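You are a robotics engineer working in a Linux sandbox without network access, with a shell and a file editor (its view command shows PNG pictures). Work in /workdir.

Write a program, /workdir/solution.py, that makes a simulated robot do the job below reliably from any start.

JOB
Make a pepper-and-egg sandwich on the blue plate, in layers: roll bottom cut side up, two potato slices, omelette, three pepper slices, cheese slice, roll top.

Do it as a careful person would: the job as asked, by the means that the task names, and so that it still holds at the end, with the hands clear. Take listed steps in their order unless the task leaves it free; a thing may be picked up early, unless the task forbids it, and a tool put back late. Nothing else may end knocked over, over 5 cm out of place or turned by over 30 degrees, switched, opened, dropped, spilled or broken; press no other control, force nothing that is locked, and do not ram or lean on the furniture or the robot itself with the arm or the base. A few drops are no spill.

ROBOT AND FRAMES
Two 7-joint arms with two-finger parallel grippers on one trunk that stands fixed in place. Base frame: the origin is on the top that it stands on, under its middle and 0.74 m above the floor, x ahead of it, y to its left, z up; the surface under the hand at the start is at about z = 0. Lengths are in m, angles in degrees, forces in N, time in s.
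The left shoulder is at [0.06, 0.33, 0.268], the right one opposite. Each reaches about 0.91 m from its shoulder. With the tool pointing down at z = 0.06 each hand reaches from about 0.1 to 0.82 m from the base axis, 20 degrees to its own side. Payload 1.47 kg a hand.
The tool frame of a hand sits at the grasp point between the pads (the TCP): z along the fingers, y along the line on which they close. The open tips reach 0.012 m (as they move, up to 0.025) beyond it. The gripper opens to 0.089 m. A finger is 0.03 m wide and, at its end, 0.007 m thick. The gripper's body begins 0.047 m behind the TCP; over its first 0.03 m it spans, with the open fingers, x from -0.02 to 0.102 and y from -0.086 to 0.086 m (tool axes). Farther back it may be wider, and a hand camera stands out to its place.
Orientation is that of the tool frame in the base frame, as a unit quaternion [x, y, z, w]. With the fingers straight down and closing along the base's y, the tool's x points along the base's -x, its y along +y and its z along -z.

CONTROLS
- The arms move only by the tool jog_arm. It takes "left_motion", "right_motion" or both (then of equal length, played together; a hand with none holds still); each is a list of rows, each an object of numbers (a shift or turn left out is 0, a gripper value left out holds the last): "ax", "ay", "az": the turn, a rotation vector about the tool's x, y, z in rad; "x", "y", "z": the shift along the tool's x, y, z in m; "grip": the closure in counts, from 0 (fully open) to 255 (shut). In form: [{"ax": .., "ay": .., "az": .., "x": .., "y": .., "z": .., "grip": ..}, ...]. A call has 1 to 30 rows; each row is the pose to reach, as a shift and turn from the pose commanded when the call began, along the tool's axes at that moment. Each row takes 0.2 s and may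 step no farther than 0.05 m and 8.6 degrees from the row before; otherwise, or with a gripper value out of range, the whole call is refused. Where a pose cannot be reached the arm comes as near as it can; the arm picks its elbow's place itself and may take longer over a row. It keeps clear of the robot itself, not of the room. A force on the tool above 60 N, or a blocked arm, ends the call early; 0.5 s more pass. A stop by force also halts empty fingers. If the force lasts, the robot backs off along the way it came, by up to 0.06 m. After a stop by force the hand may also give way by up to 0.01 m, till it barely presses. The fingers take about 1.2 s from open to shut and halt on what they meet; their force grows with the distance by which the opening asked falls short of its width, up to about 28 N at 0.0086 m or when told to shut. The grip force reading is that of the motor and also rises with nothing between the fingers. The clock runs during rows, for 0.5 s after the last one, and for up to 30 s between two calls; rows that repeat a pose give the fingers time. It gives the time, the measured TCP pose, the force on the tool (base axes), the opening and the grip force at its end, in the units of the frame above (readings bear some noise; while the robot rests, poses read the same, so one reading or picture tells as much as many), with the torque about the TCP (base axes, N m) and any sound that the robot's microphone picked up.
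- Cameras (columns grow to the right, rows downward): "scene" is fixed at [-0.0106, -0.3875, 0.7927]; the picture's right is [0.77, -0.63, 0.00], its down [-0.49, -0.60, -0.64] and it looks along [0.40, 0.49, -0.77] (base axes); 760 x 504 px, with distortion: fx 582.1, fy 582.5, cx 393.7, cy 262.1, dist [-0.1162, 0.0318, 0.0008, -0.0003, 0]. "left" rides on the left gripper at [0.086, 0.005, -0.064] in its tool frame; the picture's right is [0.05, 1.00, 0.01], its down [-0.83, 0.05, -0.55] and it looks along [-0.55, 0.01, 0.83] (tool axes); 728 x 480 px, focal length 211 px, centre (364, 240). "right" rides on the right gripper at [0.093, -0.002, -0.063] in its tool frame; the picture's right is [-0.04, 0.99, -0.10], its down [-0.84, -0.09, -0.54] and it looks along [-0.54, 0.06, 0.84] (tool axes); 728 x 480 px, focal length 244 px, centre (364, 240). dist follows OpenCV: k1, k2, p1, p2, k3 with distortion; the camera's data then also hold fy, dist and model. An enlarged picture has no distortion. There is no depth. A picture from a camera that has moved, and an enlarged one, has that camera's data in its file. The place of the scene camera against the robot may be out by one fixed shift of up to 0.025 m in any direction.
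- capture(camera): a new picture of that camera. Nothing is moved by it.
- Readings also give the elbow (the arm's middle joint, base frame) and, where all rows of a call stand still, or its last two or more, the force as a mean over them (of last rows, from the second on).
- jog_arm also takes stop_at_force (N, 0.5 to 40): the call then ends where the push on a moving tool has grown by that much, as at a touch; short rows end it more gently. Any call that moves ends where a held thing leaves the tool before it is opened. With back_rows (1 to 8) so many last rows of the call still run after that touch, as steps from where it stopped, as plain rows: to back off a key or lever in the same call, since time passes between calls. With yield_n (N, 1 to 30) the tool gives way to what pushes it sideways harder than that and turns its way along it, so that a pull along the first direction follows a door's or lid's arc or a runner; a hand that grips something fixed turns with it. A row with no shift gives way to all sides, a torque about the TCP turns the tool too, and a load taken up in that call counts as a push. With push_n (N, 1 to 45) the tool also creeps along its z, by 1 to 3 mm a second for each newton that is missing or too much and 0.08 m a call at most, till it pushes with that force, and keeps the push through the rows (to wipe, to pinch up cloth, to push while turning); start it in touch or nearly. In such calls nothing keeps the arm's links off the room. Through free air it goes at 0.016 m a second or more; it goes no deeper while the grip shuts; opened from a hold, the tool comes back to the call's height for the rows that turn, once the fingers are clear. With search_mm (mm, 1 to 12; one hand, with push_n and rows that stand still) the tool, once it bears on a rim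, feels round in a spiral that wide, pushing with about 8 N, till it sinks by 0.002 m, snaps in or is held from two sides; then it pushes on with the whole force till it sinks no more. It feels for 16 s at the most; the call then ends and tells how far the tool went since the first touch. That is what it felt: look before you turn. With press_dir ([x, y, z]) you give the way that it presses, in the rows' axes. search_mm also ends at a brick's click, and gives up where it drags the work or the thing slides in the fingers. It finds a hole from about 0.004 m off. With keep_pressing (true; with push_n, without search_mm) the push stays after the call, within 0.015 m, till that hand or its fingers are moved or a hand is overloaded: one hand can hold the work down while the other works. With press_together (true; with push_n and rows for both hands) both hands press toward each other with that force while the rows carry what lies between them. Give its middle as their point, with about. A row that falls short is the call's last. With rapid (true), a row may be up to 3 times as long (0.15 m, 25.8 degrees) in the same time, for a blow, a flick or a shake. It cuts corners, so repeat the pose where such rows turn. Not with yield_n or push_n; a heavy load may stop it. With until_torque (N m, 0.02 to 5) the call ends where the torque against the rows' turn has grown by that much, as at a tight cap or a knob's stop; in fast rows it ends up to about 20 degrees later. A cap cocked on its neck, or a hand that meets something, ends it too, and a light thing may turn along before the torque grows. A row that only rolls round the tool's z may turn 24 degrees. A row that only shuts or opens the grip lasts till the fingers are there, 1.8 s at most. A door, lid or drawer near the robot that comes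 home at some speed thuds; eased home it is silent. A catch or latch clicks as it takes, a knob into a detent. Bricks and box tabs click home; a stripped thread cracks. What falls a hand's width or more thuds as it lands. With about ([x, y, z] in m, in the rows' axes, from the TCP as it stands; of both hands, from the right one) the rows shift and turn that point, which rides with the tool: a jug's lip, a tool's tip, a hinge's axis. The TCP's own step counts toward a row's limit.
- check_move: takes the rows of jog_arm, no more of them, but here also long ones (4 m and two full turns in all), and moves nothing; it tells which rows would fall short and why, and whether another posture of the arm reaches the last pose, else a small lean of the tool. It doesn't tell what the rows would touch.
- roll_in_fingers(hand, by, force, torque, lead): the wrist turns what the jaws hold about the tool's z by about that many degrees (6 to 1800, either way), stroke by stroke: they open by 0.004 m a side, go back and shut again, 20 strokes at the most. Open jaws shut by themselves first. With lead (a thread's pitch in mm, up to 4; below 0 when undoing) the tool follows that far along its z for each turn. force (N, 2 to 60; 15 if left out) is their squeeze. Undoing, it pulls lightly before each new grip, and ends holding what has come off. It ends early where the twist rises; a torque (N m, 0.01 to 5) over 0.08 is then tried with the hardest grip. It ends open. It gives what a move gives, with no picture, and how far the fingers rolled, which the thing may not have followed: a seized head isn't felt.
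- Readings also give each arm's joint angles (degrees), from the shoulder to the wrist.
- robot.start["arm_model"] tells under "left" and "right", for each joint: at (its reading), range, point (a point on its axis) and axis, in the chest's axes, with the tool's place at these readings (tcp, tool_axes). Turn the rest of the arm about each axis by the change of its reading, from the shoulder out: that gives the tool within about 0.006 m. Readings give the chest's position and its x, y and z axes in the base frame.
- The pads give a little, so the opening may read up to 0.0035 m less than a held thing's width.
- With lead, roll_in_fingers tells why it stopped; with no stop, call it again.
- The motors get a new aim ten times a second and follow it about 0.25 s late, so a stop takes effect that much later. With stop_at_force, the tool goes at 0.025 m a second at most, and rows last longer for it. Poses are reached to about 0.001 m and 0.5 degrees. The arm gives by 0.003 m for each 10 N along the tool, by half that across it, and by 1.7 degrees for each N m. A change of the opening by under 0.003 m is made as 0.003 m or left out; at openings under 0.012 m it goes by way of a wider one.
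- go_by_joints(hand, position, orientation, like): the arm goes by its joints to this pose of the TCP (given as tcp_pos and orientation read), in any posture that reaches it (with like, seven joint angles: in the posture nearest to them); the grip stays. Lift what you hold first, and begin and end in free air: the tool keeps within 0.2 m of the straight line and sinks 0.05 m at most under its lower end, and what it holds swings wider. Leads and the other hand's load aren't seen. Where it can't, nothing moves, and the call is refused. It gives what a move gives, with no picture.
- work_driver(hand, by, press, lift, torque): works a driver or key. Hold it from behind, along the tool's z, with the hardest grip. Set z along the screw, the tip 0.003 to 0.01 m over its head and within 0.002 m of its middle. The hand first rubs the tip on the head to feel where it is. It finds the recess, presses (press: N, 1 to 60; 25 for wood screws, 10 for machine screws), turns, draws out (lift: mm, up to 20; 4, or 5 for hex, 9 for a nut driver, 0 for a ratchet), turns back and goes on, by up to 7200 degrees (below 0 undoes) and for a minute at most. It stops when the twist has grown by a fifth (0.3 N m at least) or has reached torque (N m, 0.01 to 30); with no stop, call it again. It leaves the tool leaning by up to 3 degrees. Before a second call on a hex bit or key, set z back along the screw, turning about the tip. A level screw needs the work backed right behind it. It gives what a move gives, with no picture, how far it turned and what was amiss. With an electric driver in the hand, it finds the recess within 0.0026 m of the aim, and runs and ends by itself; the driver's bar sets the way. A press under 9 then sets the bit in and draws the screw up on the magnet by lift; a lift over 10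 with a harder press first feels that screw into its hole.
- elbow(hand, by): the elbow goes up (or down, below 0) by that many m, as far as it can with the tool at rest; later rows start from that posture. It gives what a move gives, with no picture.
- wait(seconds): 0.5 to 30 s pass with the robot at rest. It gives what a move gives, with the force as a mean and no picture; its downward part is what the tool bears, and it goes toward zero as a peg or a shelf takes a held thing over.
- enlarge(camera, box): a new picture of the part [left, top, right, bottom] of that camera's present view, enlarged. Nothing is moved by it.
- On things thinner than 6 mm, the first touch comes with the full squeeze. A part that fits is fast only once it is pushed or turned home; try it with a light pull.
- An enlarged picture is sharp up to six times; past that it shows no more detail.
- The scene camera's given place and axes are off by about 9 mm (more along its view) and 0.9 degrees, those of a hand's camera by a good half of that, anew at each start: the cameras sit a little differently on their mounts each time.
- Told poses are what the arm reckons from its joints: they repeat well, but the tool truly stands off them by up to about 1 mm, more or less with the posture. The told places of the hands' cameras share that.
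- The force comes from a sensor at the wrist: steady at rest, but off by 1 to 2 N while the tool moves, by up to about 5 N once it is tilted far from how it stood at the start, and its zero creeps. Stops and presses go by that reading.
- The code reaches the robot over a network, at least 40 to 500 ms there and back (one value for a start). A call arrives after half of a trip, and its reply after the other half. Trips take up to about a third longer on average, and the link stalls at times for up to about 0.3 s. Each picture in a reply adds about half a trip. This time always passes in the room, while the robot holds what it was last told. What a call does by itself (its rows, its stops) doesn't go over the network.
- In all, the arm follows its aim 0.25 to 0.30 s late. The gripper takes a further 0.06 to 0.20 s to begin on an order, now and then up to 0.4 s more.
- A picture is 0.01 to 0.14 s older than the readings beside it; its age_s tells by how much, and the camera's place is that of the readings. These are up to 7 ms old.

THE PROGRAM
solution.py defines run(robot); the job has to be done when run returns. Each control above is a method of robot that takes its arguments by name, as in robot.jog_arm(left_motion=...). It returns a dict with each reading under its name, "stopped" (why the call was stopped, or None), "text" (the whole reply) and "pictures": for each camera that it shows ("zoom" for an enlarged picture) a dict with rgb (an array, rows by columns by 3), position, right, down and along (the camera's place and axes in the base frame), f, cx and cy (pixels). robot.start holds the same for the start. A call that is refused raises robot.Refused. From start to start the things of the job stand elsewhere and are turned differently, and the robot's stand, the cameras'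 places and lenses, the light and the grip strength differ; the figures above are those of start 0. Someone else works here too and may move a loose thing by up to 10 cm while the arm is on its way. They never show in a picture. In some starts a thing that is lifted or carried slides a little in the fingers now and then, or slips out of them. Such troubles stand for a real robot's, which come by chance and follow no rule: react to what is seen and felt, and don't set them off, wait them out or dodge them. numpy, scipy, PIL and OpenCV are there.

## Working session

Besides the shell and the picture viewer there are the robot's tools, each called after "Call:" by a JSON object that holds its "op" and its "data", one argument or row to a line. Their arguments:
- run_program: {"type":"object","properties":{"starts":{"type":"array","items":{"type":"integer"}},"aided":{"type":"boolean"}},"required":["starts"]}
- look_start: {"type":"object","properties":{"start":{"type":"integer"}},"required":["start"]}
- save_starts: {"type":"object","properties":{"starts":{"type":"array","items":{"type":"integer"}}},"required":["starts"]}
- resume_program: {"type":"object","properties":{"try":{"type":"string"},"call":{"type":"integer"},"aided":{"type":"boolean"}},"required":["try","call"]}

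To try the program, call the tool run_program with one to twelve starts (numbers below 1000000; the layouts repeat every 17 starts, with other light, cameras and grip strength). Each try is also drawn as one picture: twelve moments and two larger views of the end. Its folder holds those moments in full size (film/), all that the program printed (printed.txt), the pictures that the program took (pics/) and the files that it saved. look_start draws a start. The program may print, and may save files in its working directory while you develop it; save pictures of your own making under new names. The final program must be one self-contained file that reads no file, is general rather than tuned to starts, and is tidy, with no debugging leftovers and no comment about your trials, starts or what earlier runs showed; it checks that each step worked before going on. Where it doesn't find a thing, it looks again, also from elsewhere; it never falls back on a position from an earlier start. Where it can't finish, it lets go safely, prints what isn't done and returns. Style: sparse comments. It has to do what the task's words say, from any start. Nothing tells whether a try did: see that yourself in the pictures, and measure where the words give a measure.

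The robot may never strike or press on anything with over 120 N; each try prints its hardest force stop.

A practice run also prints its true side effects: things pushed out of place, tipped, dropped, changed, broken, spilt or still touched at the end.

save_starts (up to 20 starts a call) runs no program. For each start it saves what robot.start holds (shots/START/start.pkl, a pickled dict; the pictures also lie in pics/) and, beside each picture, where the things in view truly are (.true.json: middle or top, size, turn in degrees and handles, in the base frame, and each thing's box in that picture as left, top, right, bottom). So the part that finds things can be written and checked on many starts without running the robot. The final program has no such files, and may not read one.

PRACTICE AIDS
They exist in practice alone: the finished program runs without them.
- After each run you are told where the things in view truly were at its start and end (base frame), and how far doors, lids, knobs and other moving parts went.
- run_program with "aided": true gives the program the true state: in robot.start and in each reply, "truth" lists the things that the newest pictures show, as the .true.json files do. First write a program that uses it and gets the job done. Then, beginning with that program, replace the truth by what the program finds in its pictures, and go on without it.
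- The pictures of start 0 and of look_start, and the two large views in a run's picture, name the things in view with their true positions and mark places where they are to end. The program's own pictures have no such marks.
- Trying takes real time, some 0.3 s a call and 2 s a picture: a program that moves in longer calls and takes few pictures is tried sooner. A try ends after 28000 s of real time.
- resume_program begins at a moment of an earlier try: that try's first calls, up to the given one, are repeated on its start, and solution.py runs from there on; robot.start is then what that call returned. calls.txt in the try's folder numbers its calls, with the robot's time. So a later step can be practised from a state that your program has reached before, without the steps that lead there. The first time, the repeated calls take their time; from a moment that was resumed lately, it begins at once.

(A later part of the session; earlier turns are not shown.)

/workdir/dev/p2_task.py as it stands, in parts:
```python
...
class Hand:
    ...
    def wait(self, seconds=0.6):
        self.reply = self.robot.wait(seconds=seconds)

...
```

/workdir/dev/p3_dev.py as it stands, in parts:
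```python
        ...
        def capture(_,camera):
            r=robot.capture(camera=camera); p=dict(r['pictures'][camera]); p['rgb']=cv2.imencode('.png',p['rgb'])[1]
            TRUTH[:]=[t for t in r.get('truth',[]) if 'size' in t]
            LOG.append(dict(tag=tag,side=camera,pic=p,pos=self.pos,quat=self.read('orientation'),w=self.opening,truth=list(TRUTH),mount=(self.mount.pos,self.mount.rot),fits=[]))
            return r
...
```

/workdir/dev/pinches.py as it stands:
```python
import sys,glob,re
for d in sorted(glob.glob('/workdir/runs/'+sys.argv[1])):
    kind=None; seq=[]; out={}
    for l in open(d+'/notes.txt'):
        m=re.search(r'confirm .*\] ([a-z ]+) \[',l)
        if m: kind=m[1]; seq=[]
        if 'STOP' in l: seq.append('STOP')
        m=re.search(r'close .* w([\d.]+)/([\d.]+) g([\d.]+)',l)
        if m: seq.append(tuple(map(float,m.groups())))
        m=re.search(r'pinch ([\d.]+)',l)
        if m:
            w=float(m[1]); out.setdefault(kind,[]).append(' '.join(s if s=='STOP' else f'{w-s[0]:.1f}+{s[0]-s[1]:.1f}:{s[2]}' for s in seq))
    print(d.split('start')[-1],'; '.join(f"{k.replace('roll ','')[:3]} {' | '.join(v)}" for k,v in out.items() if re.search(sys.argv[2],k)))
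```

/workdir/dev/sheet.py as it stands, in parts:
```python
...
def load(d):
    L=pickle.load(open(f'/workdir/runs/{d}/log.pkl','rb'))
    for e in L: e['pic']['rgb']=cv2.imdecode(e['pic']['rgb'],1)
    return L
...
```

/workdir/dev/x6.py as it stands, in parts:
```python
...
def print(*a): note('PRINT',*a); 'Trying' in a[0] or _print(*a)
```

View /workdir/dev/o.png

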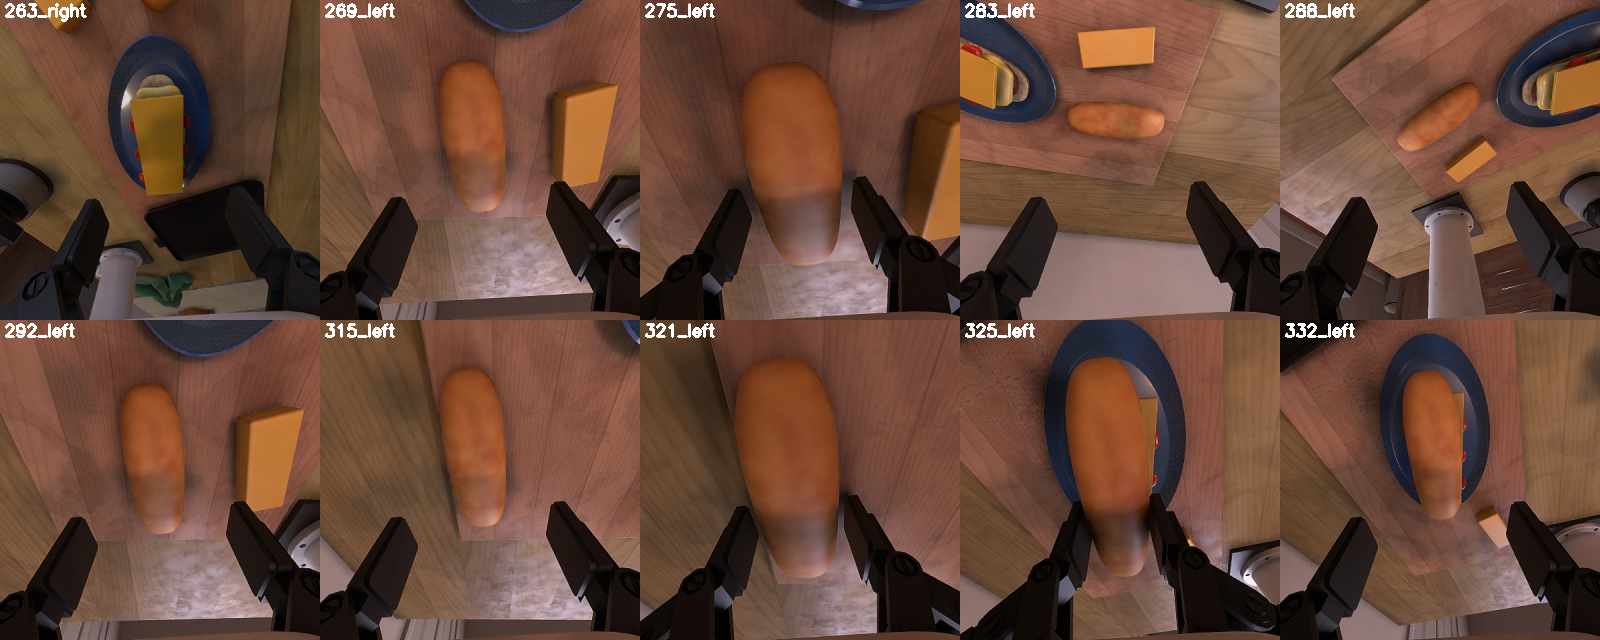

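```bash
cd /workdir; cat > solution.py <<'E'
def run(robot):
    s=robot.start
    print({k:s[k] for k in ('time','stopped','left_gripper_width','left_gripper_force','left_tcp_pos','left_force')})
    print([l for l in s['text'].splitlines() if not l.startswith(('left_','right_','chest','time'))])
    raise SystemExit
E
```

```text
(no output)
```

Call:
{"op": "resume_program", "data": {
  "try": "054_start459745",
  "call": 236
}}

```text
start 459745: the program ran to its end; ended at 453 s after 0 calls; force stops 0; side effects: sub roll top is still touched; picture: runs/055_start459745/film.png
truly, at the start (base frame, m): roll bottom middle [0.436, 0.239, 0.012], turned -35.0 degrees; potato slice middle [0.343, -0.29, 0.013], turned -120.0 degrees; potato slice middle [0.41, -0.312, 0.013], turned -22.0 degrees; omelette middle [0.253, -0.256, 0.015], turned 89.0 degrees; roasted pepper slice middle [0.319, -0.198, 0.012], turned -82.0 degrees; roasted pepper slice middle [0.367, -0.191, 0.012], turned 112.0 degrees; roasted pepper slice middle [0.418, -0.155, 0.012], turned 105.0 degrees; cheese slice middle [0.229, 0.207, 0.03], turned 113.0 degrees; roll top middle [0.317, 0.23, 0.017], turned 98.0 degrees; blue oval plate middle [0.283, 0.022, 0.012], turned -102.0 degrees; black griddle middle [0.322, -0.243, 0.01], turned 97.0 degrees; cheddar block middle [0.224, 0.208, 0.015], turned 107.0 degrees; beech cutting board middle [0.312, -0.016, -0.002], turned -88.0 degrees
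truly, at the end (base frame, m): roll bottom middle [0.284, 0.021, 0.017], turned -101.0 degrees; potato slice middle [0.276, -0.013, 0.031], turned -101.0 degrees; potato slice middle [0.29, 0.058, 0.031], turned -99.0 degrees; omelette middle [0.284, 0.022, 0.045], turned 78.0 degrees; roasted pepper slice middle [0.282, 0.022, 0.057], turned 169.0 degrees; roasted pepper slice middle [0.289, 0.057, 0.057], turned 169.0 degrees; roasted pepper slice middle [0.276, -0.013, 0.057], turned -12.0 degrees; cheese slice middle [0.282, 0.022, 0.064], turned -102.0 degrees; roll top middle [0.317, 0.229, 0.017], turned 99.0 degrees; blue oval plate middle [0.283, 0.022, 0.012], turned -102.0 degrees; cheddar block middle [0.225, 0.209, 0.015], turned 107.0 degrees; beech cutting board middle [0.312, -0.016, -0.002], turned -88.0 degrees; napkin middle [0.135, -0.587, 0.009], its own corners [[0.182, -0.557, -0.007], [0.234, -0.629, -0.007], [0.136, -0.656, -0.007], [0.048, -0.467, -0.007]], 33% lying open; black griddle middle [0.322, -0.243, 0.01], turned 97.0 degrees
{'time': 452.7, 'stopped': None, 'left_gripper_width': 0.0526, 'left_gripper_force': 0.1, 'left_tcp_pos': [0.317, 0.229, 0.0279], 'left_force': [0.2, -0.2, -0.1]}
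["left joints allow a turn about the tool's z of: [120.0, -270.0]"]
```

Call:
{"op": "resume_program", "data": {
  "try": "054_start459745",
  "call": 237
}}

```text
start 459745: the program ran to its end; ended at 454 s after 0 calls; force stops 0; side effects: sub roll top is still touched; picture: runs/056_start459745/film.png
truly, at the start (base frame, m): roll bottom middle [0.436, 0.239, 0.012], turned -35.0 degrees; potato slice middle [0.343, -0.29, 0.013], turned -120.0 degrees; potato slice middle [0.41, -0.312, 0.013], turned -22.0 degrees; omelette middle [0.253, -0.256, 0.015], turned 89.0 degrees; roasted pepper slice middle [0.319, -0.198, 0.012], turned -82.0 degrees; roasted pepper slice middle [0.367, -0.191, 0.012], turned 112.0 degrees; roasted pepper slice middle [0.418, -0.155, 0.012], turned 105.0 degrees; cheese slice middle [0.229, 0.207, 0.03], turned 113.0 degrees; roll top middle [0.317, 0.23, 0.017], turned 98.0 degrees; blue oval plate middle [0.283, 0.022, 0.012], turned -102.0 degrees; black griddle middle [0.322, -0.243, 0.01], turned 97.0 degrees; cheddar block middle [0.224, 0.208, 0.015], turned 107.0 degrees; beech cutting board middle [0.312, -0.016, -0.002], turned -88.0 degrees
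truly, at the end (base frame, m): roll bottom middle [0.284, 0.021, 0.017], turned -101.0 degrees; potato slice middle [0.276, -0.013, 0.031], turned -101.0 degrees; omelette middle [0.284, 0.022, 0.045], turned 78.0 degrees; roasted pepper slice middle [0.282, 0.022, 0.057], turned 169.0 degrees; roasted pepper slice middle [0.289, 0.057, 0.057], turned 169.0 degrees; roasted pepper slice middle [0.276, -0.013, 0.057], turned -12.0 degrees; cheese slice middle [0.282, 0.022, 0.064], turned -102.0 degrees; roll top middle [0.317, 0.229, 0.017], turned 98.0 degrees; blue oval plate middle [0.283, 0.022, 0.012], turned -102.0 degrees; cheddar block middle [0.225, 0.209, 0.015], turned 107.0 degrees; beech cutting board middle [0.312, -0.016, -0.002], turned -88.0 degrees; napkin middle [0.135, -0.587, 0.009], its own corners [[0.182, -0.557, -0.007], [0.234, -0.629, -0.007], [0.136, -0.656, -0.007], [0.048, -0.467, -0.007]], 33% lying open; black griddle middle [0.322, -0.243, 0.01], turned 97.0 degrees
{'time': 454.0, 'stopped': None, 'left_gripper_width': 0.0511, 'left_gripper_force': 0.4, 'left_tcp_pos': [0.3171, 0.2288, 0.0285], 'left_force': [-0.2, 0.2, -0.6]}
["left joints allow a turn about the tool's z of: [120.0, -270.0]"]
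```

```bash
cd /workdir; cat > solution.py <<'E'
def run(robot):
    def p(s): print(s['time'],s['stopped'],s['left_gripper_width'],s['left_gripper_force'],s['left_tcp_pos'],s['left_force'])
    p(robot.start)
    for i in range(4): p(robot.wait(seconds=0.5))
    raise SystemError('probe')
E
python3 dev/pinches.py '042*' roll;  python3 dev/pinches.py '032*' roll; python3 dev/pinches.py '034*' roll; cat runs/048*/printed.txt | cut -c1-220; ls dev/cache | wc -l
```

```text
10 bot -2.0+2.0:3.8 -28.3+0.0:0.1 -2.3+1.5:4.4 -29.1+0.8:0.1 -1.5+2.3:5.0 -28.8+0.5:0.0 -2.3+1.5:3.3 -28.8+0.5:0.1 -1.0+1.8:5.1 -28.8+0.5:0.1 -2.3+1.9:3.7 -28.8+0.5:0.1 -2.0+2.4:4.4 -28.3+0.0:0.0 -2.0+2.0:3.9; top -2.6+2.6:4.4 -28.9+0.0:0.1 -2.9+2.1:4.0 -29.4+0.5:0.1 -1.1+1.9:5.6 -29.4+0.5:0.1 -2.1+1.3:3.8 -28.6+-0.3:0.1 -1.1+1.9:4.8 -29.4+0.5:0.0 -2.1+1.7:3.8 -28.9+0.0:0.1 -1.8+2.2:4.3 -29.4+0.5:0.0 -1.8+1.8:4.1
29 bot -2.2+2.2:4.9 -28.4+0.3:0.0 -0.9+0.1:0.8 -28.2+0.1:0.1 0.8+0.0:0.8 -28.4+0.3:0.0 -0.9+0.1:0.7 -27.7+-0.4:0.1 0.8+0.0:1.4 -28.4+0.3:0.0 -0.4+0.0:0.7 -28.9+0.8:0.0 -0.2+0.6:0.6 -28.2+0.1:0.1 -0.4+0.4:1.3 | -1.5+1.5:5.6 -20.8+-0.5:0.1 -3.0+2.2:4.1 -21.6+0.3:0.0 -0.8+1.6:3.1 -21.6+0.3:0.1 -2.3+1.5:3.3 -21.8+0.5:0.2 -1.0+1.8:5.0 -21.6+0.3:0.1 -2.3+1.9:3.3 -21.8+0.5:0.0 -1.0+1.4:5.3 -21.6+0.3:0.1 STOP 0.2+-0.2:6.0 | -2.9+2.9:6.7 -22.1+0.7:0.1 -3.1+2.3:5.6 -21.1+-0.3:0.2 -1.6+2.4:8.3 -22.1+0.7:0.2 -2.9+2.1:5.6 -21.1+-0.3:0.0 -1.6+2.4:8.1 -21.6+0.2:0.1 -2.9+2.5:8.4 -21.1+-0.3:0.0 -2.1+2.5:6.5 -21.1+-0.3:0.0 -2.1+2.1:6.1; top -1.7+1.7:4.9 -29.2+0.4:0.2 0.0+-0.8:5.7 -29.0+0.2:0.0 -1.0+1.8:5.0 -28.5+-0.3:0.1 -2.0+1.2:3.7 -29.0+0.2:0.1 -1.0+1.8:4.9 -29.0+0.2:0.3 -2.0+1.6:4.3 -28.5+-0.3:0.2 -1.2+1.6:4.0 -29.2+0.4:0.0 -1.0+1.0:4.7
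32 bot -2.8+2.8:4.5 -28.9+0.5:0.0 -3.1+2.3:3.6 -28.3+-0.1:0.0 -1.7+2.5:5.1 -28.3+-0.1:0.1 -3.1+2.3:3.7 -28.6+0.2:0.0 -1.7+2.5:4.9 -28.3+-0.1:0.0 -2.4+2.0:4.1 -28.9+0.5:0.1 -2.4+2.8:4.4 -28.6+0.2:0.1 -1.7+1.7:5.0; top -2.2+2.2:4.2 -28.4+-0.5:0.0 -2.5+1.7:3.9 -29.0+0.1:0.0 -1.2+2.0:4.4 -29.0+0.1:0.1 -2.2+1.4:3.6 -29.0+0.1:0.1 -0.8+1.6:4.8 -29.7+0.8:0.0 -2.2+1.8:3.4 -29.0+0.1:0.1 -1.8+2.2:3.7 -29.4+0.5:0.1 -2.2+2.2:3.0
39 bot -2.6+2.6:6.3 -28.6+0.2:0.1 -3.4+2.6:5.4 -28.6+0.2:0.2 -2.1+2.9:6.6 -28.2+-0.2:0.1 -3.0+2.2:5.2 -28.2+-0.2:0.1 -1.8+2.6:6.7 -29.0+0.6:0.1 -2.6+2.2:5.6 -29.0+0.6:0.0 -1.8+2.2:6.6 -28.2+-0.2:0.1 -2.1+2.1:5.8; top -2.4+2.4:6.0 -28.8+-0.1:0.0 -2.8+2.0:5.5 -29.6+0.7:0.1 -1.2+2.0:7.2 -28.8+-0.1:0.0 -2.8+2.0:4.0 -29.6+0.7:0.1 -1.6+2.4:6.0 -29.3+0.4:0.0 -2.4+2.0:5.2 -28.8+-0.1:0.0 -1.6+2.0:6.4 -29.3+0.4:0.0 -2.0+2.0:5.8
45 bot -2.3+2.3:5.0 -28.3+0.0:0.0 -2.6+1.8:3.4 -29.1+0.8:0.1 -1.5+2.3:4.7 -28.8+0.5:0.0 -2.6+1.8:3.4 -29.1+0.8:0.1 -1.5+2.3:4.4 -28.8+0.5:0.1 -2.6+2.2:3.7 -29.1+0.8:0.0 -0.2+0.6:5.3 -28.3+0.0:0.1 STOP -0.7+0.7:1.8 | -2.7+2.7:5.6 -25.9+0.7:0.1 -3.2+2.4:4.5 -25.6+0.4:0.0 -1.9+2.7:6.1 -25.1+-0.1:0.2 -2.7+1.9:4.5 -25.9+0.7:0.0 -1.9+2.7:5.9 -25.1+-0.1:0.0 -2.7+2.3:2.9 -25.1+-0.1:0.0 -1.9+2.3:5.7 -25.1+-0.1:0.0 -2.4+2.4:4.8; top -1.3+1.3:4.9 -28.9+0.1:0.1 -2.4+1.6:3.4 -29.4+0.6:0.1 -0.8+1.6:5.1 -29.4+0.6:0.0 -2.1+1.3:3.8 -28.9+0.1:0.0 -0.8+1.6:5.2 -28.6+-0.2:0.0 -2.1+1.7:3.2 -28.9+0.1:0.0 -1.6+2.0:3.8 -29.4+0.6:0.2 -1.6+1.6:3.4
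47 bot -2.5+2.5:5.4 -28.6+0.5:0.1 -3.0+2.2:3.9 -28.0+-0.1:0.1 -1.6+2.4:5.1 -28.0+-0.1:0.0 -2.2+1.4:4.6 -28.6+0.5:0.1 -2.2+3.0:2.9 -28.0+-0.1:0.1 STOP -1.3+0.9:2.1 -28.0+-0.1:0.1 STOP -1.0+1.4:3.0 -28.6+0.5:0.0 -0.4+0.4:2.8; top -1.7+1.7:6.1 -28.6+0.0:0.1 -2.5+1.7:5.0 -28.6+0.0:0.1 -0.5+1.3:8.7 -28.9+0.3:0.0 -2.5+1.7:3.6 -28.3+-0.3:0.0 -0.5+1.3:5.5 -28.6+0.0:0.0 -2.2+1.8:3.8 -28.9+0.3:0.1 -0.5+0.9:5.2 -28.3+-0.3:0.0 -1.1+1.1:6.3 | -2.3+2.3:7.0 -28.7+-0.1:0.0 -2.9+2.1:5.5 -28.4+-0.4:0.2 -1.2+2.0:7.3 -28.7+-0.1:0.0 -2.3+1.5:5.4 -28.7+-0.1:0.1 -1.2+2.0:7.5 -29.3+0.5:0.0 -2.3+1.9:5.5 -29.3+0.5:0.1 -1.5+1.9:5.8 -29.3+0.5:0.1 -1.5+1.5:6.5
67 bot -3.8+3.8:13.7 -28.7+0.1:0.1 -4.9+4.1:11.3 -28.3+-0.3:0.0 -3.5+4.3:14.7 -28.3+-0.3:0.1 -4.9+4.1:11.8 -28.3+-0.3:0.0 -3.8+4.6:14.9 -28.7+0.1:0.1 -4.2+3.8:13.7 -28.3+-0.3:0.0 -3.8+4.2:13.9 -28.7+0.1:0.1 -3.8+3.8:14.5 -5.5+3.8:9.9; top -3.4+3.4:11.6 -27.9+0.7:0.0 -3.7+2.9:10.1 -26.9+-0.3:0.0 -3.1+3.9:12.4 -26.9+-0.3:0.1 -3.7+2.9:9.6 -26.9+-0.3:0.1 -2.7+3.5:11.7 -27.9+0.7:0.0 -3.4+3.0:9.7 -27.9+0.7:0.1 -3.1+3.5:11.8 -27.5+0.3:0.1 -3.4+3.4:10.3 -4.1+2.8:8.6
73421 bot -1.9+1.9:4.5 -28.9+0.6:0.1 -2.5+1.7:3.8 -28.0+-0.3:0.1 -1.3+2.1:4.7 -28.9+0.6:0.1 -2.8+2.0:3.4 -28.0+-0.3:0.1 -1.6+2.4:4.7 -28.0+-0.3:0.1 -1.9+1.5:4.3 -28.3+0.0:0.1 -1.9+2.3:4.7 -28.0+-0.3:0.1 -1.9+1.9:4.1; top -1.3+1.3:4.6 -29.1+0.4:0.0 -2.7+1.9:3.2 -29.1+0.4:0.0 -1.0+1.8:4.8 -28.5+-0.2:0.2 -2.1+1.3:3.3 -29.1+0.4:0.0 -1.0+1.8:4.4 -28.5+-0.2:0.0 -2.1+1.7:3.4 -29.1+0.4:0.0 -1.3+1.7:3.8 -29.4+0.7:0.1 -1.8+1.8:3.3
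60 bot -4.0+4.0:10.4 -5.5+3.6:7.5 | -3.5+3.5:10.4 -4.6+3.2:8.2 | -3.9+3.9:10.6 -5.0+3.2:8.3 | -3.7+3.7:10.5 -5.2+3.6:7.5; top -3.4+3.4:10.6 -4.2+2.9:8.3 | -3.8+3.8:9.2 -4.2+2.5:8.2 | -3.1+3.1:10.2 -3.9+2.9:8.9 | -3.7+3.7:10.6 -4.4+2.8:7.7 | -3.5+3.5:10.9 -4.3+2.9:8.3
61 bot -3.1+3.1:5.4 -3.1+2.1:5.0 | -2.3+2.3:5.4 | -2.6+2.6:5.3; top -1.8+1.8:4.8 | -2.4+2.4:4.5 | -1.9+1.9:5.0 | -2.0+2.0:4.8 | -1.8+1.8:4.3
65 bot -2.4+2.4:8.4 | -2.4+2.4:8.1 | -2.8+2.8:9.2
67 bot -3.9+3.9:13.7 -5.6+3.8:10.4 | -4.1+4.1:12.6 -5.4+3.4:9.6 | -4.5+4.5:14.2 -5.6+3.2:10.8; top -4.0+4.0:12.9 -5.0+3.1:10.1 | -3.4+3.4:13.4 -4.8+3.5:9.8 | -3.9+3.9:12.4 -4.6+2.8:10.6 | -3.7+3.7:13.9 -5.1+3.5:10.5 | -3.9+3.9:12.1 -5.3+3.5:9.4
68 bot -3.8+3.8:8.9 -5.1+3.4:7.2 | -4.3+4.3:9.8 -5.0+2.8:6.4 | -4.1+4.1:9.3 -5.1+3.1:7.2; top -2.8+2.8:6.5 | -2.9+2.9:8.1 -3.3+2.5:7.5 | -3.3+3.3:9.4 -3.9+2.7:8.0 | -3.2+3.2:9.4 -3.9+2.8:8.1 | -3.2+3.2:8.3 -3.9+2.8:7.7
64 bot -2.5+2.5:7.7; top -2.7+2.7:7.3 | -2.3+2.3:6.1
65 bot -2.5+2.5:9.4 | -2.6+2.6:8.6; top -2.3+2.3:8.0 | -2.4+2.4:8.4
Trying again: the roll bottom is no longer where it was seen.
43.1>48.2:10.9 43.4>48.2:10.9 42.8>48.2:11.4 43.3>48.2:10.7 43.0>47.9:11.7 43.4>49.3:13.6 42.8>49.3:12.7
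Trying again: the roll bottom did not touch down at the height expected.
43.7>49.0:10.3 44.0>48.2:10.4 43.4>48.2:10.1 43.8>48.2:10.2 43.5>49.0:10.9 44.0>49.0:9.9 43.4>47.9:11.5
45.3>49.0:7.1 45.6>49.0:6.9 45.0>48.2:7.1 45.4>49.0:7.2 45.1>49.0:7.2 45.6>49.0:7.4 45.0>47.9:7.9
43.4>45.9:6.6 43.7>45.9:6.4 43.1>45.9:5.9 43.6>45.9:5.4 43.3>45.9:5.7 43.7>45.9:5.5 43.1>45.5:6.3
42.8>44.8:5.8 43.1>44.8:4.9 42.5>44.8:5.0 42.9>44.8:5.3 42.6>44.8:5.6 43.1>45.1:5.7 42.5>45.1:5.1
43.2>44.7:5.2 43.5>43.5:0.9 42.9>43.2:1.2 43.3>43.5:1.3 43.0>44.0:1.0 43.5>44.5:0.6 42.9>44.0:1.0
Trying again: the roll bottom slipped out of the fingers.
Trying again: the roll bottom is no longer where it was seen.
41.4>43.2:5.6 41.7>43.5:5.0 41.1>43.2:5.7 41.5>43.5:4.6 41.2>43.5:4.6 41.7>44.0:4.4 41.1>42.5:10.5
43.2>44.7:5.8 43.5>44.7:4.9 42.9>44.5:4.7 43.4>44.7:4.5 43.1>44.5:4.0 43.5>45.2:4.2 42.9>44.7:4.0
43.1>45.1:5.0 43.4>45.6:4.1 42.8>44.8:5.5 43.2>45.1:4.1 42.9>44.0:4.7 43.4>45.1:3.4 42.8>44.3:4.1
42.7>44.3:5.1 43.0>44.8:3.4 42.4>44.3:4.4 42.9>44.8:3.9 42.6>44.3:4.1 43.0>44.8:4.1 42.4>44.3:4.6
Trying again: the roll bottom has something in the fingers' way.
44.2>46.4:5.8 44.5>46.4:5.4 43.9>46.4:5.7 44.3>46.7:4.6 44.0>46.4:4.2 44.5>46.4:4.3 43.9>46.1:3.9
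Trying again: the roll top is no longer where it was seen.
43.5>45.2:5.8 43.8>45.5:4.9 43.2>44.7:6.4 43.7>45.5:4.7 43.4>45.2:6.0 43.8>45.5:5.3 43.2>44.7:5.7
43.2>46.0:7.4 43.5>46.0:7.1 42.9>45.2:7.7 43.4>46.0:5.6 43.1>45.6:6.4 43.5>45.6:6.0 42.9>45.6:6.4
42.9>44.8:5.0 43.2>44.4:5.1 42.6>44.0:5.3 43.1>44.8:4.2 42.8>44.4:4.7 43.2>44.8:4.3 42.6>44.4:6.1
95
```

Call:
{"op": "resume_program", "data": {
  "try": "054_start459745",
  "call": 236
}}

```text
start 459745: the program crashed; ended at 457 s after 4 calls; force stops 0; side effects: sub roll top is still touched; picture: runs/057_start459745/film.png
truly, at the start (base frame, m): roll bottom middle [0.436, 0.239, 0.012], turned -35.0 degrees; potato slice middle [0.343, -0.29, 0.013], turned -120.0 degrees; potato slice middle [0.41, -0.312, 0.013], turned -22.0 degrees; omelette middle [0.253, -0.256, 0.015], turned 89.0 degrees; roasted pepper slice middle [0.319, -0.198, 0.012], turned -82.0 degrees; roasted pepper slice middle [0.367, -0.191, 0.012], turned 112.0 degrees; roasted pepper slice middle [0.418, -0.155, 0.012], turned 105.0 degrees; cheese slice middle [0.229, 0.207, 0.03], turned 113.0 degrees; roll top middle [0.317, 0.23, 0.017], turned 98.0 degrees; blue oval plate middle [0.283, 0.022, 0.012], turned -102.0 degrees; black griddle middle [0.322, -0.243, 0.01], turned 97.0 degrees; cheddar block middle [0.224, 0.208, 0.015], turned 107.0 degrees; beech cutting board middle [0.312, -0.016, -0.002], turned -88.0 degrees
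truly, at the end (base frame, m): roll bottom middle [0.284, 0.021, 0.017], turned -101.0 degrees; potato slice middle [0.276, -0.013, 0.031], turned -101.0 degrees; omelette middle [0.284, 0.022, 0.045], turned 78.0 degrees; roasted pepper slice middle [0.282, 0.022, 0.057], turned 169.0 degrees; roasted pepper slice middle [0.289, 0.057, 0.057], turned 169.0 degrees; roasted pepper slice middle [0.276, -0.013, 0.057], turned -12.0 degrees; cheese slice middle [0.282, 0.022, 0.064], turned -103.0 degrees; roll top middle [0.317, 0.229, 0.017], turned 98.0 degrees; blue oval plate middle [0.283, 0.022, 0.012], turned -102.0 degrees; cheddar block middle [0.225, 0.209, 0.015], turned 107.0 degrees; beech cutting board middle [0.312, -0.016, -0.002], turned -88.0 degrees; napkin middle [0.135, -0.587, 0.009], its own corners [[0.182, -0.557, -0.007], [0.234, -0.629, -0.007], [0.136, -0.656, -0.007], [0.048, -0.467, -0.007]], 33% lying open; black griddle middle [0.322, -0.243, 0.01], turned 97.0 degrees
452.7 None 0.0526 0.1 [0.317, 0.229, 0.0279] [0.2, -0.2, -0.1]
453.8 None 0.0429 7.8 [0.3171, 0.2287, 0.029] [-1.2, 0.0, 2.4]
455.0 None 0.0449 4.4 [0.3168, 0.2289, 0.0288] [0.0, -0.1, 0.4]
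456.1 None 0.0449 4.6 [0.3167, 0.229, 0.0288] [0.0, -0.1, 0.7]
457.2 None 0.0449 5.0 [0.3166, 0.229, 0.0288] [-0.2, -0.1, 0.8]
Traceback (most recent call last):
  File "solution.py", line 5, in run
    raise SystemError('probe')
SystemError: probe
```

```bash
cd /workdir; cat dev/gaps.py dev/probe.py; cat > solution.py <<'E'
def run(robot):
    def p(s): print(s['time'],s['stopped'],s['left_gripper_width'],s['left_gripper_force'],s['left_tcp_pos'],s['left_force'])
    p(robot.start)
    r=robot.check_move(left_motion=[{'x':0.001}]); print(list(r), r['text'][:200])
    r=robot.capture(camera='left'); print(list(r), r['text'][:200])
    for i in range(2): p(robot.wait(seconds=0.5))
    raise SystemError('probe')
E
```

```text
import sys,glob,re,pickle,os,json
import numpy as np
TN={'pepper slice':'roasted pepper slice'}
rows=[]
for d in sorted(glob.glob('/workdir/runs/*')):
    n=int(os.path.basename(d)[:3])
    if n<int(sys.argv[1]) or not os.path.exists(d+'/notes.txt'): continue
    st=int(d.split('start')[-1])
    truth={}
    try:
        for e in pickle.load(open(d+'/log.pkl','rb'))[:8]:
            for t in e['truth']: truth[t['name']]=t['size']
    except Exception as ex: pass
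    if not truth:
        for f in glob.glob(f'/workdir/shots/{st}/pics/*.true.json')+glob.glob(f'/workdir/shots/{st}/*.true.json'):
            j=json.load(open(f))
            for t in (j if isinstance(j,list) else j.get('things',[])):
                if 'size' in t: truth[t['name']]=t['size']
    kind=None; seq=[]; seen=set(); sizes=[]; feel=None
    for l in open(d+'/notes.txt'):
        if l.startswith('GRIP'): sizes=[]; g=l.split(); lean=g[-1]; ang=g[2]
        m=re.search(r'confirm .*\] ([a-z ]+) \[.*s\[([\d.]+) ([\d.]+)\]',l)
        if m: kind=m[1]; seq=[]; sizes.append((float(m[2]),float(m[3])))
        m=re.search(r'close .* w([\d.]+)/([\d.]+) g([\d.]+)',l)
        if m: seq.append(tuple(map(float,m.groups())))
        m=re.search(r'pinch ([\d.]+) True.* (left|right) ',l)
        if m and seq:
            rows.append(dict(run=n,start=st,kind=kind,first=kind not in seen,hand=m[2],asked=float(m[1]),w=seq[0][0],f=seq[0][2],seq=seq,sizes=sizes,true=truth.get(TN.get(kind,kind)),lean=lean,ang=ang)); seen.add(kind)
pickle.dump(rows,open('/workdir/dev/gaps.pkl','wb'))
for r in rows:
    if re.search(sys.argv[2],r['kind']) and r['first']:
        print(r['run'],r['start'],r['kind'][-6:],r['hand'][0],r['lean'],'asked',r['asked'],'w',r['w'],'gap %.1f'%(r['w']-r['asked']),'f',r['f'],'end',r['seq'][-1][0],'seen',r['sizes'],'true',None if r['true'] is None else np.round(np.array(r['true'])*1000,1))
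def run(robot):
    def so(w,n=3,q=False):
        r=robot.jog_arm(**{H+'_motion':[{'grip':255*(1-w/88.7)}]*n})
        if not q or r['stopped']: print(f"{w}:{r[H+'_gripper_width']*1000:.1f}/{r[H+'_gripper_force']}",'STOP' if r['stopped'] else '',end=' ')
    for w in W:
        so(w); r=robot.wait(seconds=T); print(f"({r[H+'_gripper_width']*1000:.1f}/{r[H+'_gripper_force']})",end=' '); so(72,q=True)
```

Call:
{"op": "resume_program", "data": {
  "try": "054_start459745",
  "call": 279
}}

```text
start 459745: the program crashed; ended at 534 s after 4 calls; force stops 0; side effects: sub roll top broken; sub roll top is still touched; picture: runs/058_start459745/film.png
truly, at the start (base frame, m): roll bottom middle [0.436, 0.239, 0.012], turned -35.0 degrees; potato slice middle [0.343, -0.29, 0.013], turned -120.0 degrees; potato slice middle [0.41, -0.312, 0.013], turned -22.0 degrees; omelette middle [0.253, -0.256, 0.015], turned 89.0 degrees; roasted pepper slice middle [0.319, -0.198, 0.012], turned -82.0 degrees; roasted pepper slice middle [0.367, -0.191, 0.012], turned 112.0 degrees; roasted pepper slice middle [0.418, -0.155, 0.012], turned 105.0 degrees; cheese slice middle [0.229, 0.207, 0.03], turned 113.0 degrees; roll top middle [0.317, 0.23, 0.017], turned 98.0 degrees; blue oval plate middle [0.283, 0.022, 0.012], turned -102.0 degrees; black griddle middle [0.322, -0.243, 0.01], turned 97.0 degrees; cheddar block middle [0.224, 0.208, 0.015], turned 107.0 degrees; beech cutting board middle [0.312, -0.016, -0.002], turned -88.0 degrees
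truly, at the end (base frame, m): roll bottom middle [0.284, 0.021, 0.017], turned -101.0 degrees; potato slice middle [0.276, -0.013, 0.031], turned -101.0 degrees; omelette middle [0.284, 0.022, 0.045], turned 78.0 degrees; roasted pepper slice middle [0.282, 0.022, 0.057], turned 170.0 degrees; roasted pepper slice middle [0.289, 0.057, 0.057], turned 169.0 degrees; roasted pepper slice middle [0.276, -0.013, 0.057], turned -12.0 degrees; cheese slice middle [0.281, 0.021, 0.064], turned -104.0 degrees; roll top middle [0.417, 0.218, 0.017], turned 95.0 degrees; blue oval plate middle [0.283, 0.022, 0.012], turned -102.0 degrees; cheddar block middle [0.225, 0.209, 0.015], turned 107.0 degrees; beech cutting board middle [0.312, -0.016, -0.002], turned -88.0 degrees; napkin middle [0.135, -0.587, 0.009], its own corners [[0.182, -0.557, -0.007], [0.234, -0.629, -0.007], [0.136, -0.656, -0.007], [0.048, -0.467, -0.007]], 33% lying open; black griddle middle [0.322, -0.243, 0.01], turned 97.0 degrees
531.3 None 0.0425 5.0 [0.4141, 0.226, 0.0303] [-1.1, 0.6, 3.6]
['stopped', 'text', 'every row is in reach', 'pictures'] every row is in reach
['stopped', 'text', 'taken', 'pictures'] taken
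532.8 None 0.0425 5.6 [0.4143, 0.226, 0.0303] [-0.3, 0.4, 2.7]
534.0 None 0.0425 5.9 [0.4143, 0.226, 0.0303] [-0.3, 0.4, 2.8]
Traceback (most recent call last):
  File "solution.py", line 7, in run
    raise SystemError('probe')
SystemError: probe
```

```bash
cd /workdir; python3 - <<'E'
import glob
for d in sorted(glob.glob('runs/05[14]*')):
    c=[l.split() for l in open(d+'/calls.txt')]; s=''.join(x[3][0] if x[3]!='check_move' else 'k' for x in c)
    import re
    print(d[14:],' '.join('%.1f'%(float(c[m.end()][1])-float(c[m.end()-1][1])) for m in re.finditer('k[je]+cj{3,8}c(?=jj)',s)))
E
cat > solution.py <<'E'
def run(robot):
    g=lambda w:255*(1-w/88.7)
    def f(s,t): return f"{s['time']-t:.1f}:{s['left_gripper_width']*1000:.1f}/{s['left_gripper_force']}/z{s['left_force'][2]:.0f}{'!' if s['stopped'] else ''}"
    robot.jog_arm(left_motion=[{'z':-0.002}])
    k=1
    for n in (1,2,3,4,5,1,2,3,4,5,1,2,3,4,5):
        t=robot.jog_arm(left_motion=[{'grip':g(72)}]*3)['time']
        k=-k; out=[f(robot.jog_arm(left_motion=[{'grip':g(43.1),'x':k*0.0011*(i%2==0)} for i in range(n)]),t)]
        for i in range(4):
            k=-k; out.append(f(robot.jog_arm(left_motion=[{'x':k*0.0011}]),t))
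        print(' '.join(out))
    raise SystemError('probe')
E
```

```text
204 1.8 1.7 1.6 1.6 1.7 1.7 1.6 1.6 1.8
210 2.4 2.7 1.7 2.0 2.3 1.8 1.7 1.7 2.3
211 1.8 1.6 1.7 1.6 2.0 1.6 1.7 1.6 2.4
212 1.9 1.7 1.8 1.9 1.7 1.7 1.6 1.7 1.9
213 2.8 2.3 2.3 2.6 2.2 2.7 2.6 2.1 2.8
214 2.5 1.7 2.0 2.0 2.0 2.3 2.3 2.5 1.8 2.3
215 2.2 1.9 1.9 2.5 2.5 2.0 1.9 2.0 2.1
216 2.2 2.3 1.9 2.0 1.9 1.9 1.9 1.9 2.2
221 2.4 1.8 1.9 2.0 1.7 1.7 1.8 1.8 1.9
238 2.8 2.0 2.1 2.3 2.3 2.6 2.3 2.2 2.2
255 2.3 2.0 2.1 2.7 2.2 2.1 2.5 2.1 2.8
272 2.4 1.6 1.7 2.1 1.9 2.2 1.6 1.8 2.4
119223 1.9 1.6 1.7 1.7 1.6 1.6 1.7 1.6 1.8
187462 2.6 1.8 1.8 1.8 1.9 1.9 1.8 1.9 2.6
255531 2.9 2.4 2.7 2.4 2.4 2.7 2.6 2.2 3.0
323634 1.9 1.7 2.0 1.7 1.7 1.7 1.7 1.6 1.7 1.7 1.9
391710 2.1 1.8 1.8 2.0 1.8 2.0 2.1 1.9 2.0
459745 2.5 2.3 1.9 2.3 1.8 2.4 1.8 1.9 2.9 2.8
51018 2.5 2.5 1.7 2.3 2.3 2.3 1.8 2.3 2.5
527882 2.5 2.1 2.2 2.2 2.2 2.1 2.2 2.2 2.4
595917 2.5 2.2 2.2 1.7 1.7 1.7 1.6 2.4 1.8
664355 2.4 1.9 2.2 1.6 2.1 1.9 1.6 2.2 1.8 2.5
732587 2.2 2.0 2.0 2.0 1.9 2.0 2.0 2.0 2.2
800897 2.5
```

Call:
{"op": "resume_program", "data": {
  "try": "054_start459745",
  "call": 235
}}

```text
start 459745: the program crashed; ended at 558 s after 91 calls; force stops 0; side effects: sub roll top broken; sub roll top is still touched; picture: runs/059_start459745/film.png
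truly, at the start (base frame, m): roll bottom middle [0.436, 0.239, 0.012], turned -35.0 degrees; potato slice middle [0.343, -0.29, 0.013], turned -120.0 degrees; potato slice middle [0.41, -0.312, 0.013], turned -22.0 degrees; omelette middle [0.253, -0.256, 0.015], turned 89.0 degrees; roasted pepper slice middle [0.319, -0.198, 0.012], turned -82.0 degrees; roasted pepper slice middle [0.367, -0.191, 0.012], turned 112.0 degrees; roasted pepper slice middle [0.418, -0.155, 0.012], turned 105.0 degrees; cheese slice middle [0.229, 0.207, 0.03], turned 113.0 degrees; roll top middle [0.317, 0.23, 0.017], turned 98.0 degrees; blue oval plate middle [0.283, 0.022, 0.012], turned -102.0 degrees; black griddle middle [0.322, -0.243, 0.01], turned 97.0 degrees; cheddar block middle [0.224, 0.208, 0.015], turned 107.0 degrees; beech cutting board middle [0.312, -0.016, -0.002], turned -88.0 degrees
truly, at the end (base frame, m): roll bottom middle [0.284, 0.021, 0.017], turned -101.0 degrees; potato slice middle [0.276, -0.013, 0.031], turned -101.0 degrees; omelette middle [0.284, 0.022, 0.045], turned 78.0 degrees; roasted pepper slice middle [0.282, 0.022, 0.057], turned 171.0 degrees; roasted pepper slice middle [0.289, 0.057, 0.057], turned 170.0 degrees; roasted pepper slice middle [0.276, -0.013, 0.057], turned -13.0 degrees; cheese slice middle [0.28, 0.022, 0.064], turned -109.0 degrees; roll top middle [0.317, 0.232, 0.017], turned 99.0 degrees; blue oval plate middle [0.283, 0.022, 0.012], turned -102.0 degrees; cheddar block middle [0.225, 0.209, 0.015], turned 107.0 degrees; beech cutting board middle [0.312, -0.016, -0.002], turned -88.0 degrees; napkin middle [0.135, -0.587, 0.009], its own corners [[0.182, -0.557, -0.007], [0.234, -0.629, -0.007], [0.136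, -0.656, -0.007], [0.048, -0.467, -0.007]], 33% lying open; black griddle middle [0.322, -0.243, 0.01], turned 97.0 degrees
1.6:45.2/7.7/z4 2.5:44.9/6.4/z3 3.4:44.9/6.1/z3 4.2:44.9/6.1/z3 5.1:44.9/6.0/z3
1.1:47.6/12.2/z5 2.7:44.9/4.9/z3 4.1:44.9/5.8/z2 5.0:44.9/5.3/z2 5.9:44.9/4.8/z0
1.9:44.1/4.9/z5 2.8:44.5/4.2/z3 3.6:44.5/4.2/z3 4.5:44.5/3.7/z4 5.4:44.5/3.7/z3
2.0:39.4/17.3/z5 2.6:49.9/0.9/z-0! 4.0:46.4/0.5/z-0! 5.4:46.0/8.1/z0! 6.2:46.8/9.5/z-0!
1.7:43.7/2.1/z2 2.6:44.1/2.7/z3 3.5:44.1/3.4/z2 4.4:44.1/3.0/z-0 5.2:43.7/2.2/z0
1.4:42.5/6.2/z-0 2.3:44.5/2.4/z-0! 3.8:47.2/1.5/z0 4.6:43.7/1.9/z-0 5.5:43.7/1.5/z-0
1.0:45.2/6.8/z0 1.9:43.7/2.7/z2 2.8:43.7/2.0/z-0 3.6:43.7/2.1/z-0 4.5:43.7/1.5/z-0
1.3:42.5/7.2/z2 2.1:41.3/3.4/z2 3.0:41.3/3.8/z3 3.8:41.7/4.1/z3 4.9:42.1/4.5/z2
2.1:44.1/2.3/z-2! 2.9:44.1/2.4/z-1 3.8:44.1/2.0/z-1 4.7:44.1/1.5/z-0 5.6:44.1/2.2/z-0
1.7:43.7/1.6/z2 2.6:43.7/2.2/z-1 3.4:43.7/2.2/z-0 4.3:43.7/1.7/z-0 5.2:43.7/2.5/z-1
1.4:42.9/4.9/z0 2.3:45.2/5.3/z-0! 3.1:42.9/2.6/z-0 4.0:42.9/2.6/z-0 4.9:42.9/2.1/z-0
1.3:44.1/3.5/z2 2.2:43.7/2.2/z2 3.0:43.7/2.5/z2 3.9:43.7/2.3/z3 4.8:43.7/2.3/z3
1.8:44.9/0.1/z-0 3.5:47.2/7.2/z0! 5.1:42.9/7.4/z-0! 6.0:45.2/2.3/z-0! 7.3:42.9/2.3/z0
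1.5:43.7/2.3/z2 2.4:43.7/2.6/z2 3.2:43.7/2.4/z2 4.1:43.7/1.9/z-0 5.1:43.7/2.0/z-0
2.3:44.1/1.7/z-0! 3.2:44.1/1.1/z-0 4.1:44.1/2.1/z-1 5.0:44.1/1.6/z-1 5.8:44.1/2.0/z-1
Traceback (most recent call last):
  File "solution.py", line 12, in run
    raise SystemError('probe')
SystemError: probe
```

```bash
cd /workdir; ls runs/*/q.pkl runs/*/o.pkl; python3 - <<'E'
import glob,pickle
for f in sorted(glob.glob('runs/*/q.pkl')):
    Q=pickle.load(open(f,'rb')); print(f,len(Q),sorted({q[0] for q in Q}),sorted({round(q[1]) for q in Q}),len(Q[0][3]))
for f in sorted(glob.glob('runs/*/o.pkl')):
    Q=pickle.load(open(f,'rb')); print(f,len(Q),[q[0] for q in Q],len(Q[0][1]))
E
```

```text
runs/043_start73421/o.pkl
runs/045_start67/q.pkl
runs/046_start73421/q.pkl
runs/047_start73421/q.pkl
runs/045_start67/q.pkl 180 ['a', 'b'] [48, 49, 50, 51, 52, 53, 54, 55, 56] 5
runs/046_start73421/q.pkl 45 [3] [42, 43] 3
runs/047_start73421/q.pkl 80 [3] [48, 49] 5
runs/043_start73421/o.pkl 40 [44, 44, 44, 44, 45, 45, 45, 45, 46, 46, 46, 46, 47, 47, 47, 47, 48, 48, 48, 48, 50, 50, 50, 50, 51, 51, 51, 51, 52, 52, 52, 52, 53, 53, 53, 53, 54, 54, 54, 54] 8
```

```bash
cd /workdir; tail -n 14 runs/045_start67/solution.py | head -10;  tail -n 9 runs/043_start73421/solution.py; python3 - <<'E'
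import glob,pickle,numpy as np
from collections import defaultdict
def rows(f):
    Q=pickle.load(open(f,'rb'))
    return [(q[0],q[1],q[3]) if len(q)==4 else ('-',q[0],q[1]) for q in Q]
def aim(w,s): return [x[1]-x[2]/3.0-w for x in s]
for f in ('runs/043_start73421/o.pkl','runs/045_start67/q.pkl','runs/047_start73421/q.pkl'):
    print(f); G=defaultdict(list)
    for m,w,s in rows(f): G[m,int(w)].append((w,s))
    for k,v in sorted(G.items()):
        hunt=[max(map(abs,aim(w,s[1:])))>1.8 or any(x[3] for x in s) for w,s in v]
        calm=[(s[-1][1]-w,s[-1][2]) for (w,s),h in zip(v,hunt) if not h]
        print(k,len(v),'hunt',sum(hunt),'calm gap,F',np.mean(calm,0).round(1) if calm else '', 'minw',min(x[1] for w,s in v for x in s),'maxF',max(x[2] for w,s in v for x in s))
n=0
for m,w,s in rows('runs/047_start73421/q.pkl'):
    if (max(map(abs,aim(w,s)))>1.8 or any(x[3] for x in s)) and n<14: n+=1; print(w,' '.join(f"{x[1]}/{x[2]}{'!' if x[3] else ''}" for x in s))
E
```

```text
    g=lambda w:255*(1-w/88.7)
    def jog(rows): return rd(robot.jog_arm(left_motion=rows))
    def wig():
        n[0]+=1; return jog([{'x':0.0012*(-1)**n[0]}])
    for rep in range(6):
      for w in np.arange(55.5,48.4,-0.5)+rep*0.08:
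        for mode in 'ab':
            t=jog([{'grip':g(70)}])[0]
            if mode=='a': s=[jog([{'grip':g(w)}]*3)]
            else: s=[jog([{'grip':g(w)}])]
    def rd(r): return r['time'],round(r[H+'_gripper_width']*1000,1),r[H+'_gripper_force'],bool(r['stopped'])
    def so(w,k=3): return rd(robot.jog_arm(left_motion=[{'grip':255*(1-w/88.7)}]*k))
    for w in (44,45,46,47,48,50,51,52,53,54):
      for rep in range(4):
        so(72); n[0]+=1
        s=[rd(robot.jog_arm(left_motion=[{'grip':255*(1-w/88.7),'x':0.0003*(-1)**n[0]}]*(1+rep%3)))]
        for _ in range(7): s.append(rd(robot.wait(seconds=0.5)))
        out.append((w,s))
    pickle.dump(out,open('o.pkl','wb'))
runs/043_start73421/o.pkl
('-', 44) 4 hunt 0 calm gap,F [1.7 4.2] minw 44.7 maxF 5.0
('-', 45) 4 hunt 0 calm gap,F [1.3 3.2] minw 46.1 maxF 4.6
('-', 46) 4 hunt 0 calm gap,F [0.7 2.8] minw 46.7 maxF 3.5
('-', 47) 4 hunt 0 calm gap,F [0.8 2.4] minw 47.3 maxF 3.1
('-', 48) 4 hunt 1 calm gap,F [0.5 1.8] minw 48.1 maxF 6.9
('-', 50) 4 hunt 1 calm gap,F [0.4 1.3] minw 49.9 maxF 1.8
('-', 51) 4 hunt 2 calm gap,F [0.4 0.8] minw 51.3 maxF 1.5
('-', 52) 4 hunt 1 calm gap,F [0.5 0.6] minw 51.9 maxF 1.6
('-', 53) 4 hunt 1 calm gap,F [0.  0.5] minw 51.6 maxF 9.1
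('-', 54) 4 hunt 0 calm gap,F [0.3 0.7] minw 53.9 maxF 1.3
runs/045_start67/q.pkl
('a', 48) 6 hunt 0 calm gap,F [1.7 4.9] minw 50.0 maxF 6.4
('a', 49) 12 hunt 3 calm gap,F [1.8 4.2] minw 50.7 maxF 5.3
('a', 50) 12 hunt 7 calm gap,F [1.5 3.5] minw 46.2 maxF 14.9
('a', 51) 12 hunt 3 calm gap,F [0.6 2.8] minw 51.7 maxF 6.8
('a', 52) 12 hunt 3 calm gap,F [0.5 2. ] minw 52.4 maxF 3.4
('a', 53) 12 hunt 2 calm gap,F [0.4 1.6] minw 52.7 maxF 2.3
('a', 54) 12 hunt 2 calm gap,F [0.2 0.8] minw 54.4 maxF 1.6
('a', 55) 12 hunt 0 calm gap,F [0.4 0.4] minw 55.1 maxF 1.6
('b', 48) 6 hunt 2 calm gap,F [1.5 5.3] minw 46.9 maxF 20.6
('b', 49) 12 hunt 6 calm gap,F [1.8 4. ] minw 45.9 maxF 20.0
('b', 50) 12 hunt 6 calm gap,F [1.2 3.4] minw 47.3 maxF 19.0
('b', 51) 12 hunt 3 calm gap,F [0.9 2.5] minw 47.3 maxF 15.8
('b', 52) 12 hunt 2 calm gap,F [0.3 2.3] minw 51.3 maxF 12.4
('b', 53) 12 hunt 2 calm gap,F [0.  1.7] minw 52.7 maxF 2.8
('b', 54) 12 hunt 5 calm gap,F [0.2 0.8] minw 52.0 maxF 13.8
('b', 55) 12 hunt 0 calm gap,F [0.5 0.4] minw 55.1 maxF 1.1
runs/047_start73421/q.pkl
(3, 47) 20 hunt 0 calm gap,F [0.7 1.8] minw 48.1 maxF 2.9
(3, 48) 40 hunt 0 calm gap,F [0.7 1.5] minw 48.4 maxF 2.8
(3, 49) 20 hunt 2 calm gap,F [0.5 1.2] minw 48.7 maxF 8.1
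47.5 50.5/0.0 48.4/2.9 48.4/1.7 48.4/2.1 48.4/1.8
48.0 51.9/2.5 48.4/2.0 48.4/1.7 48.4/1.8 48.4/1.4
49.07 49.9/1.3 49.9/1.5 51.9/6.3! 53.1/8.1! 48.7/1.7
49.27 49.9/1.0 49.9/1.6! 49.9/1.4 49.9/1.7 49.9/0.8
```

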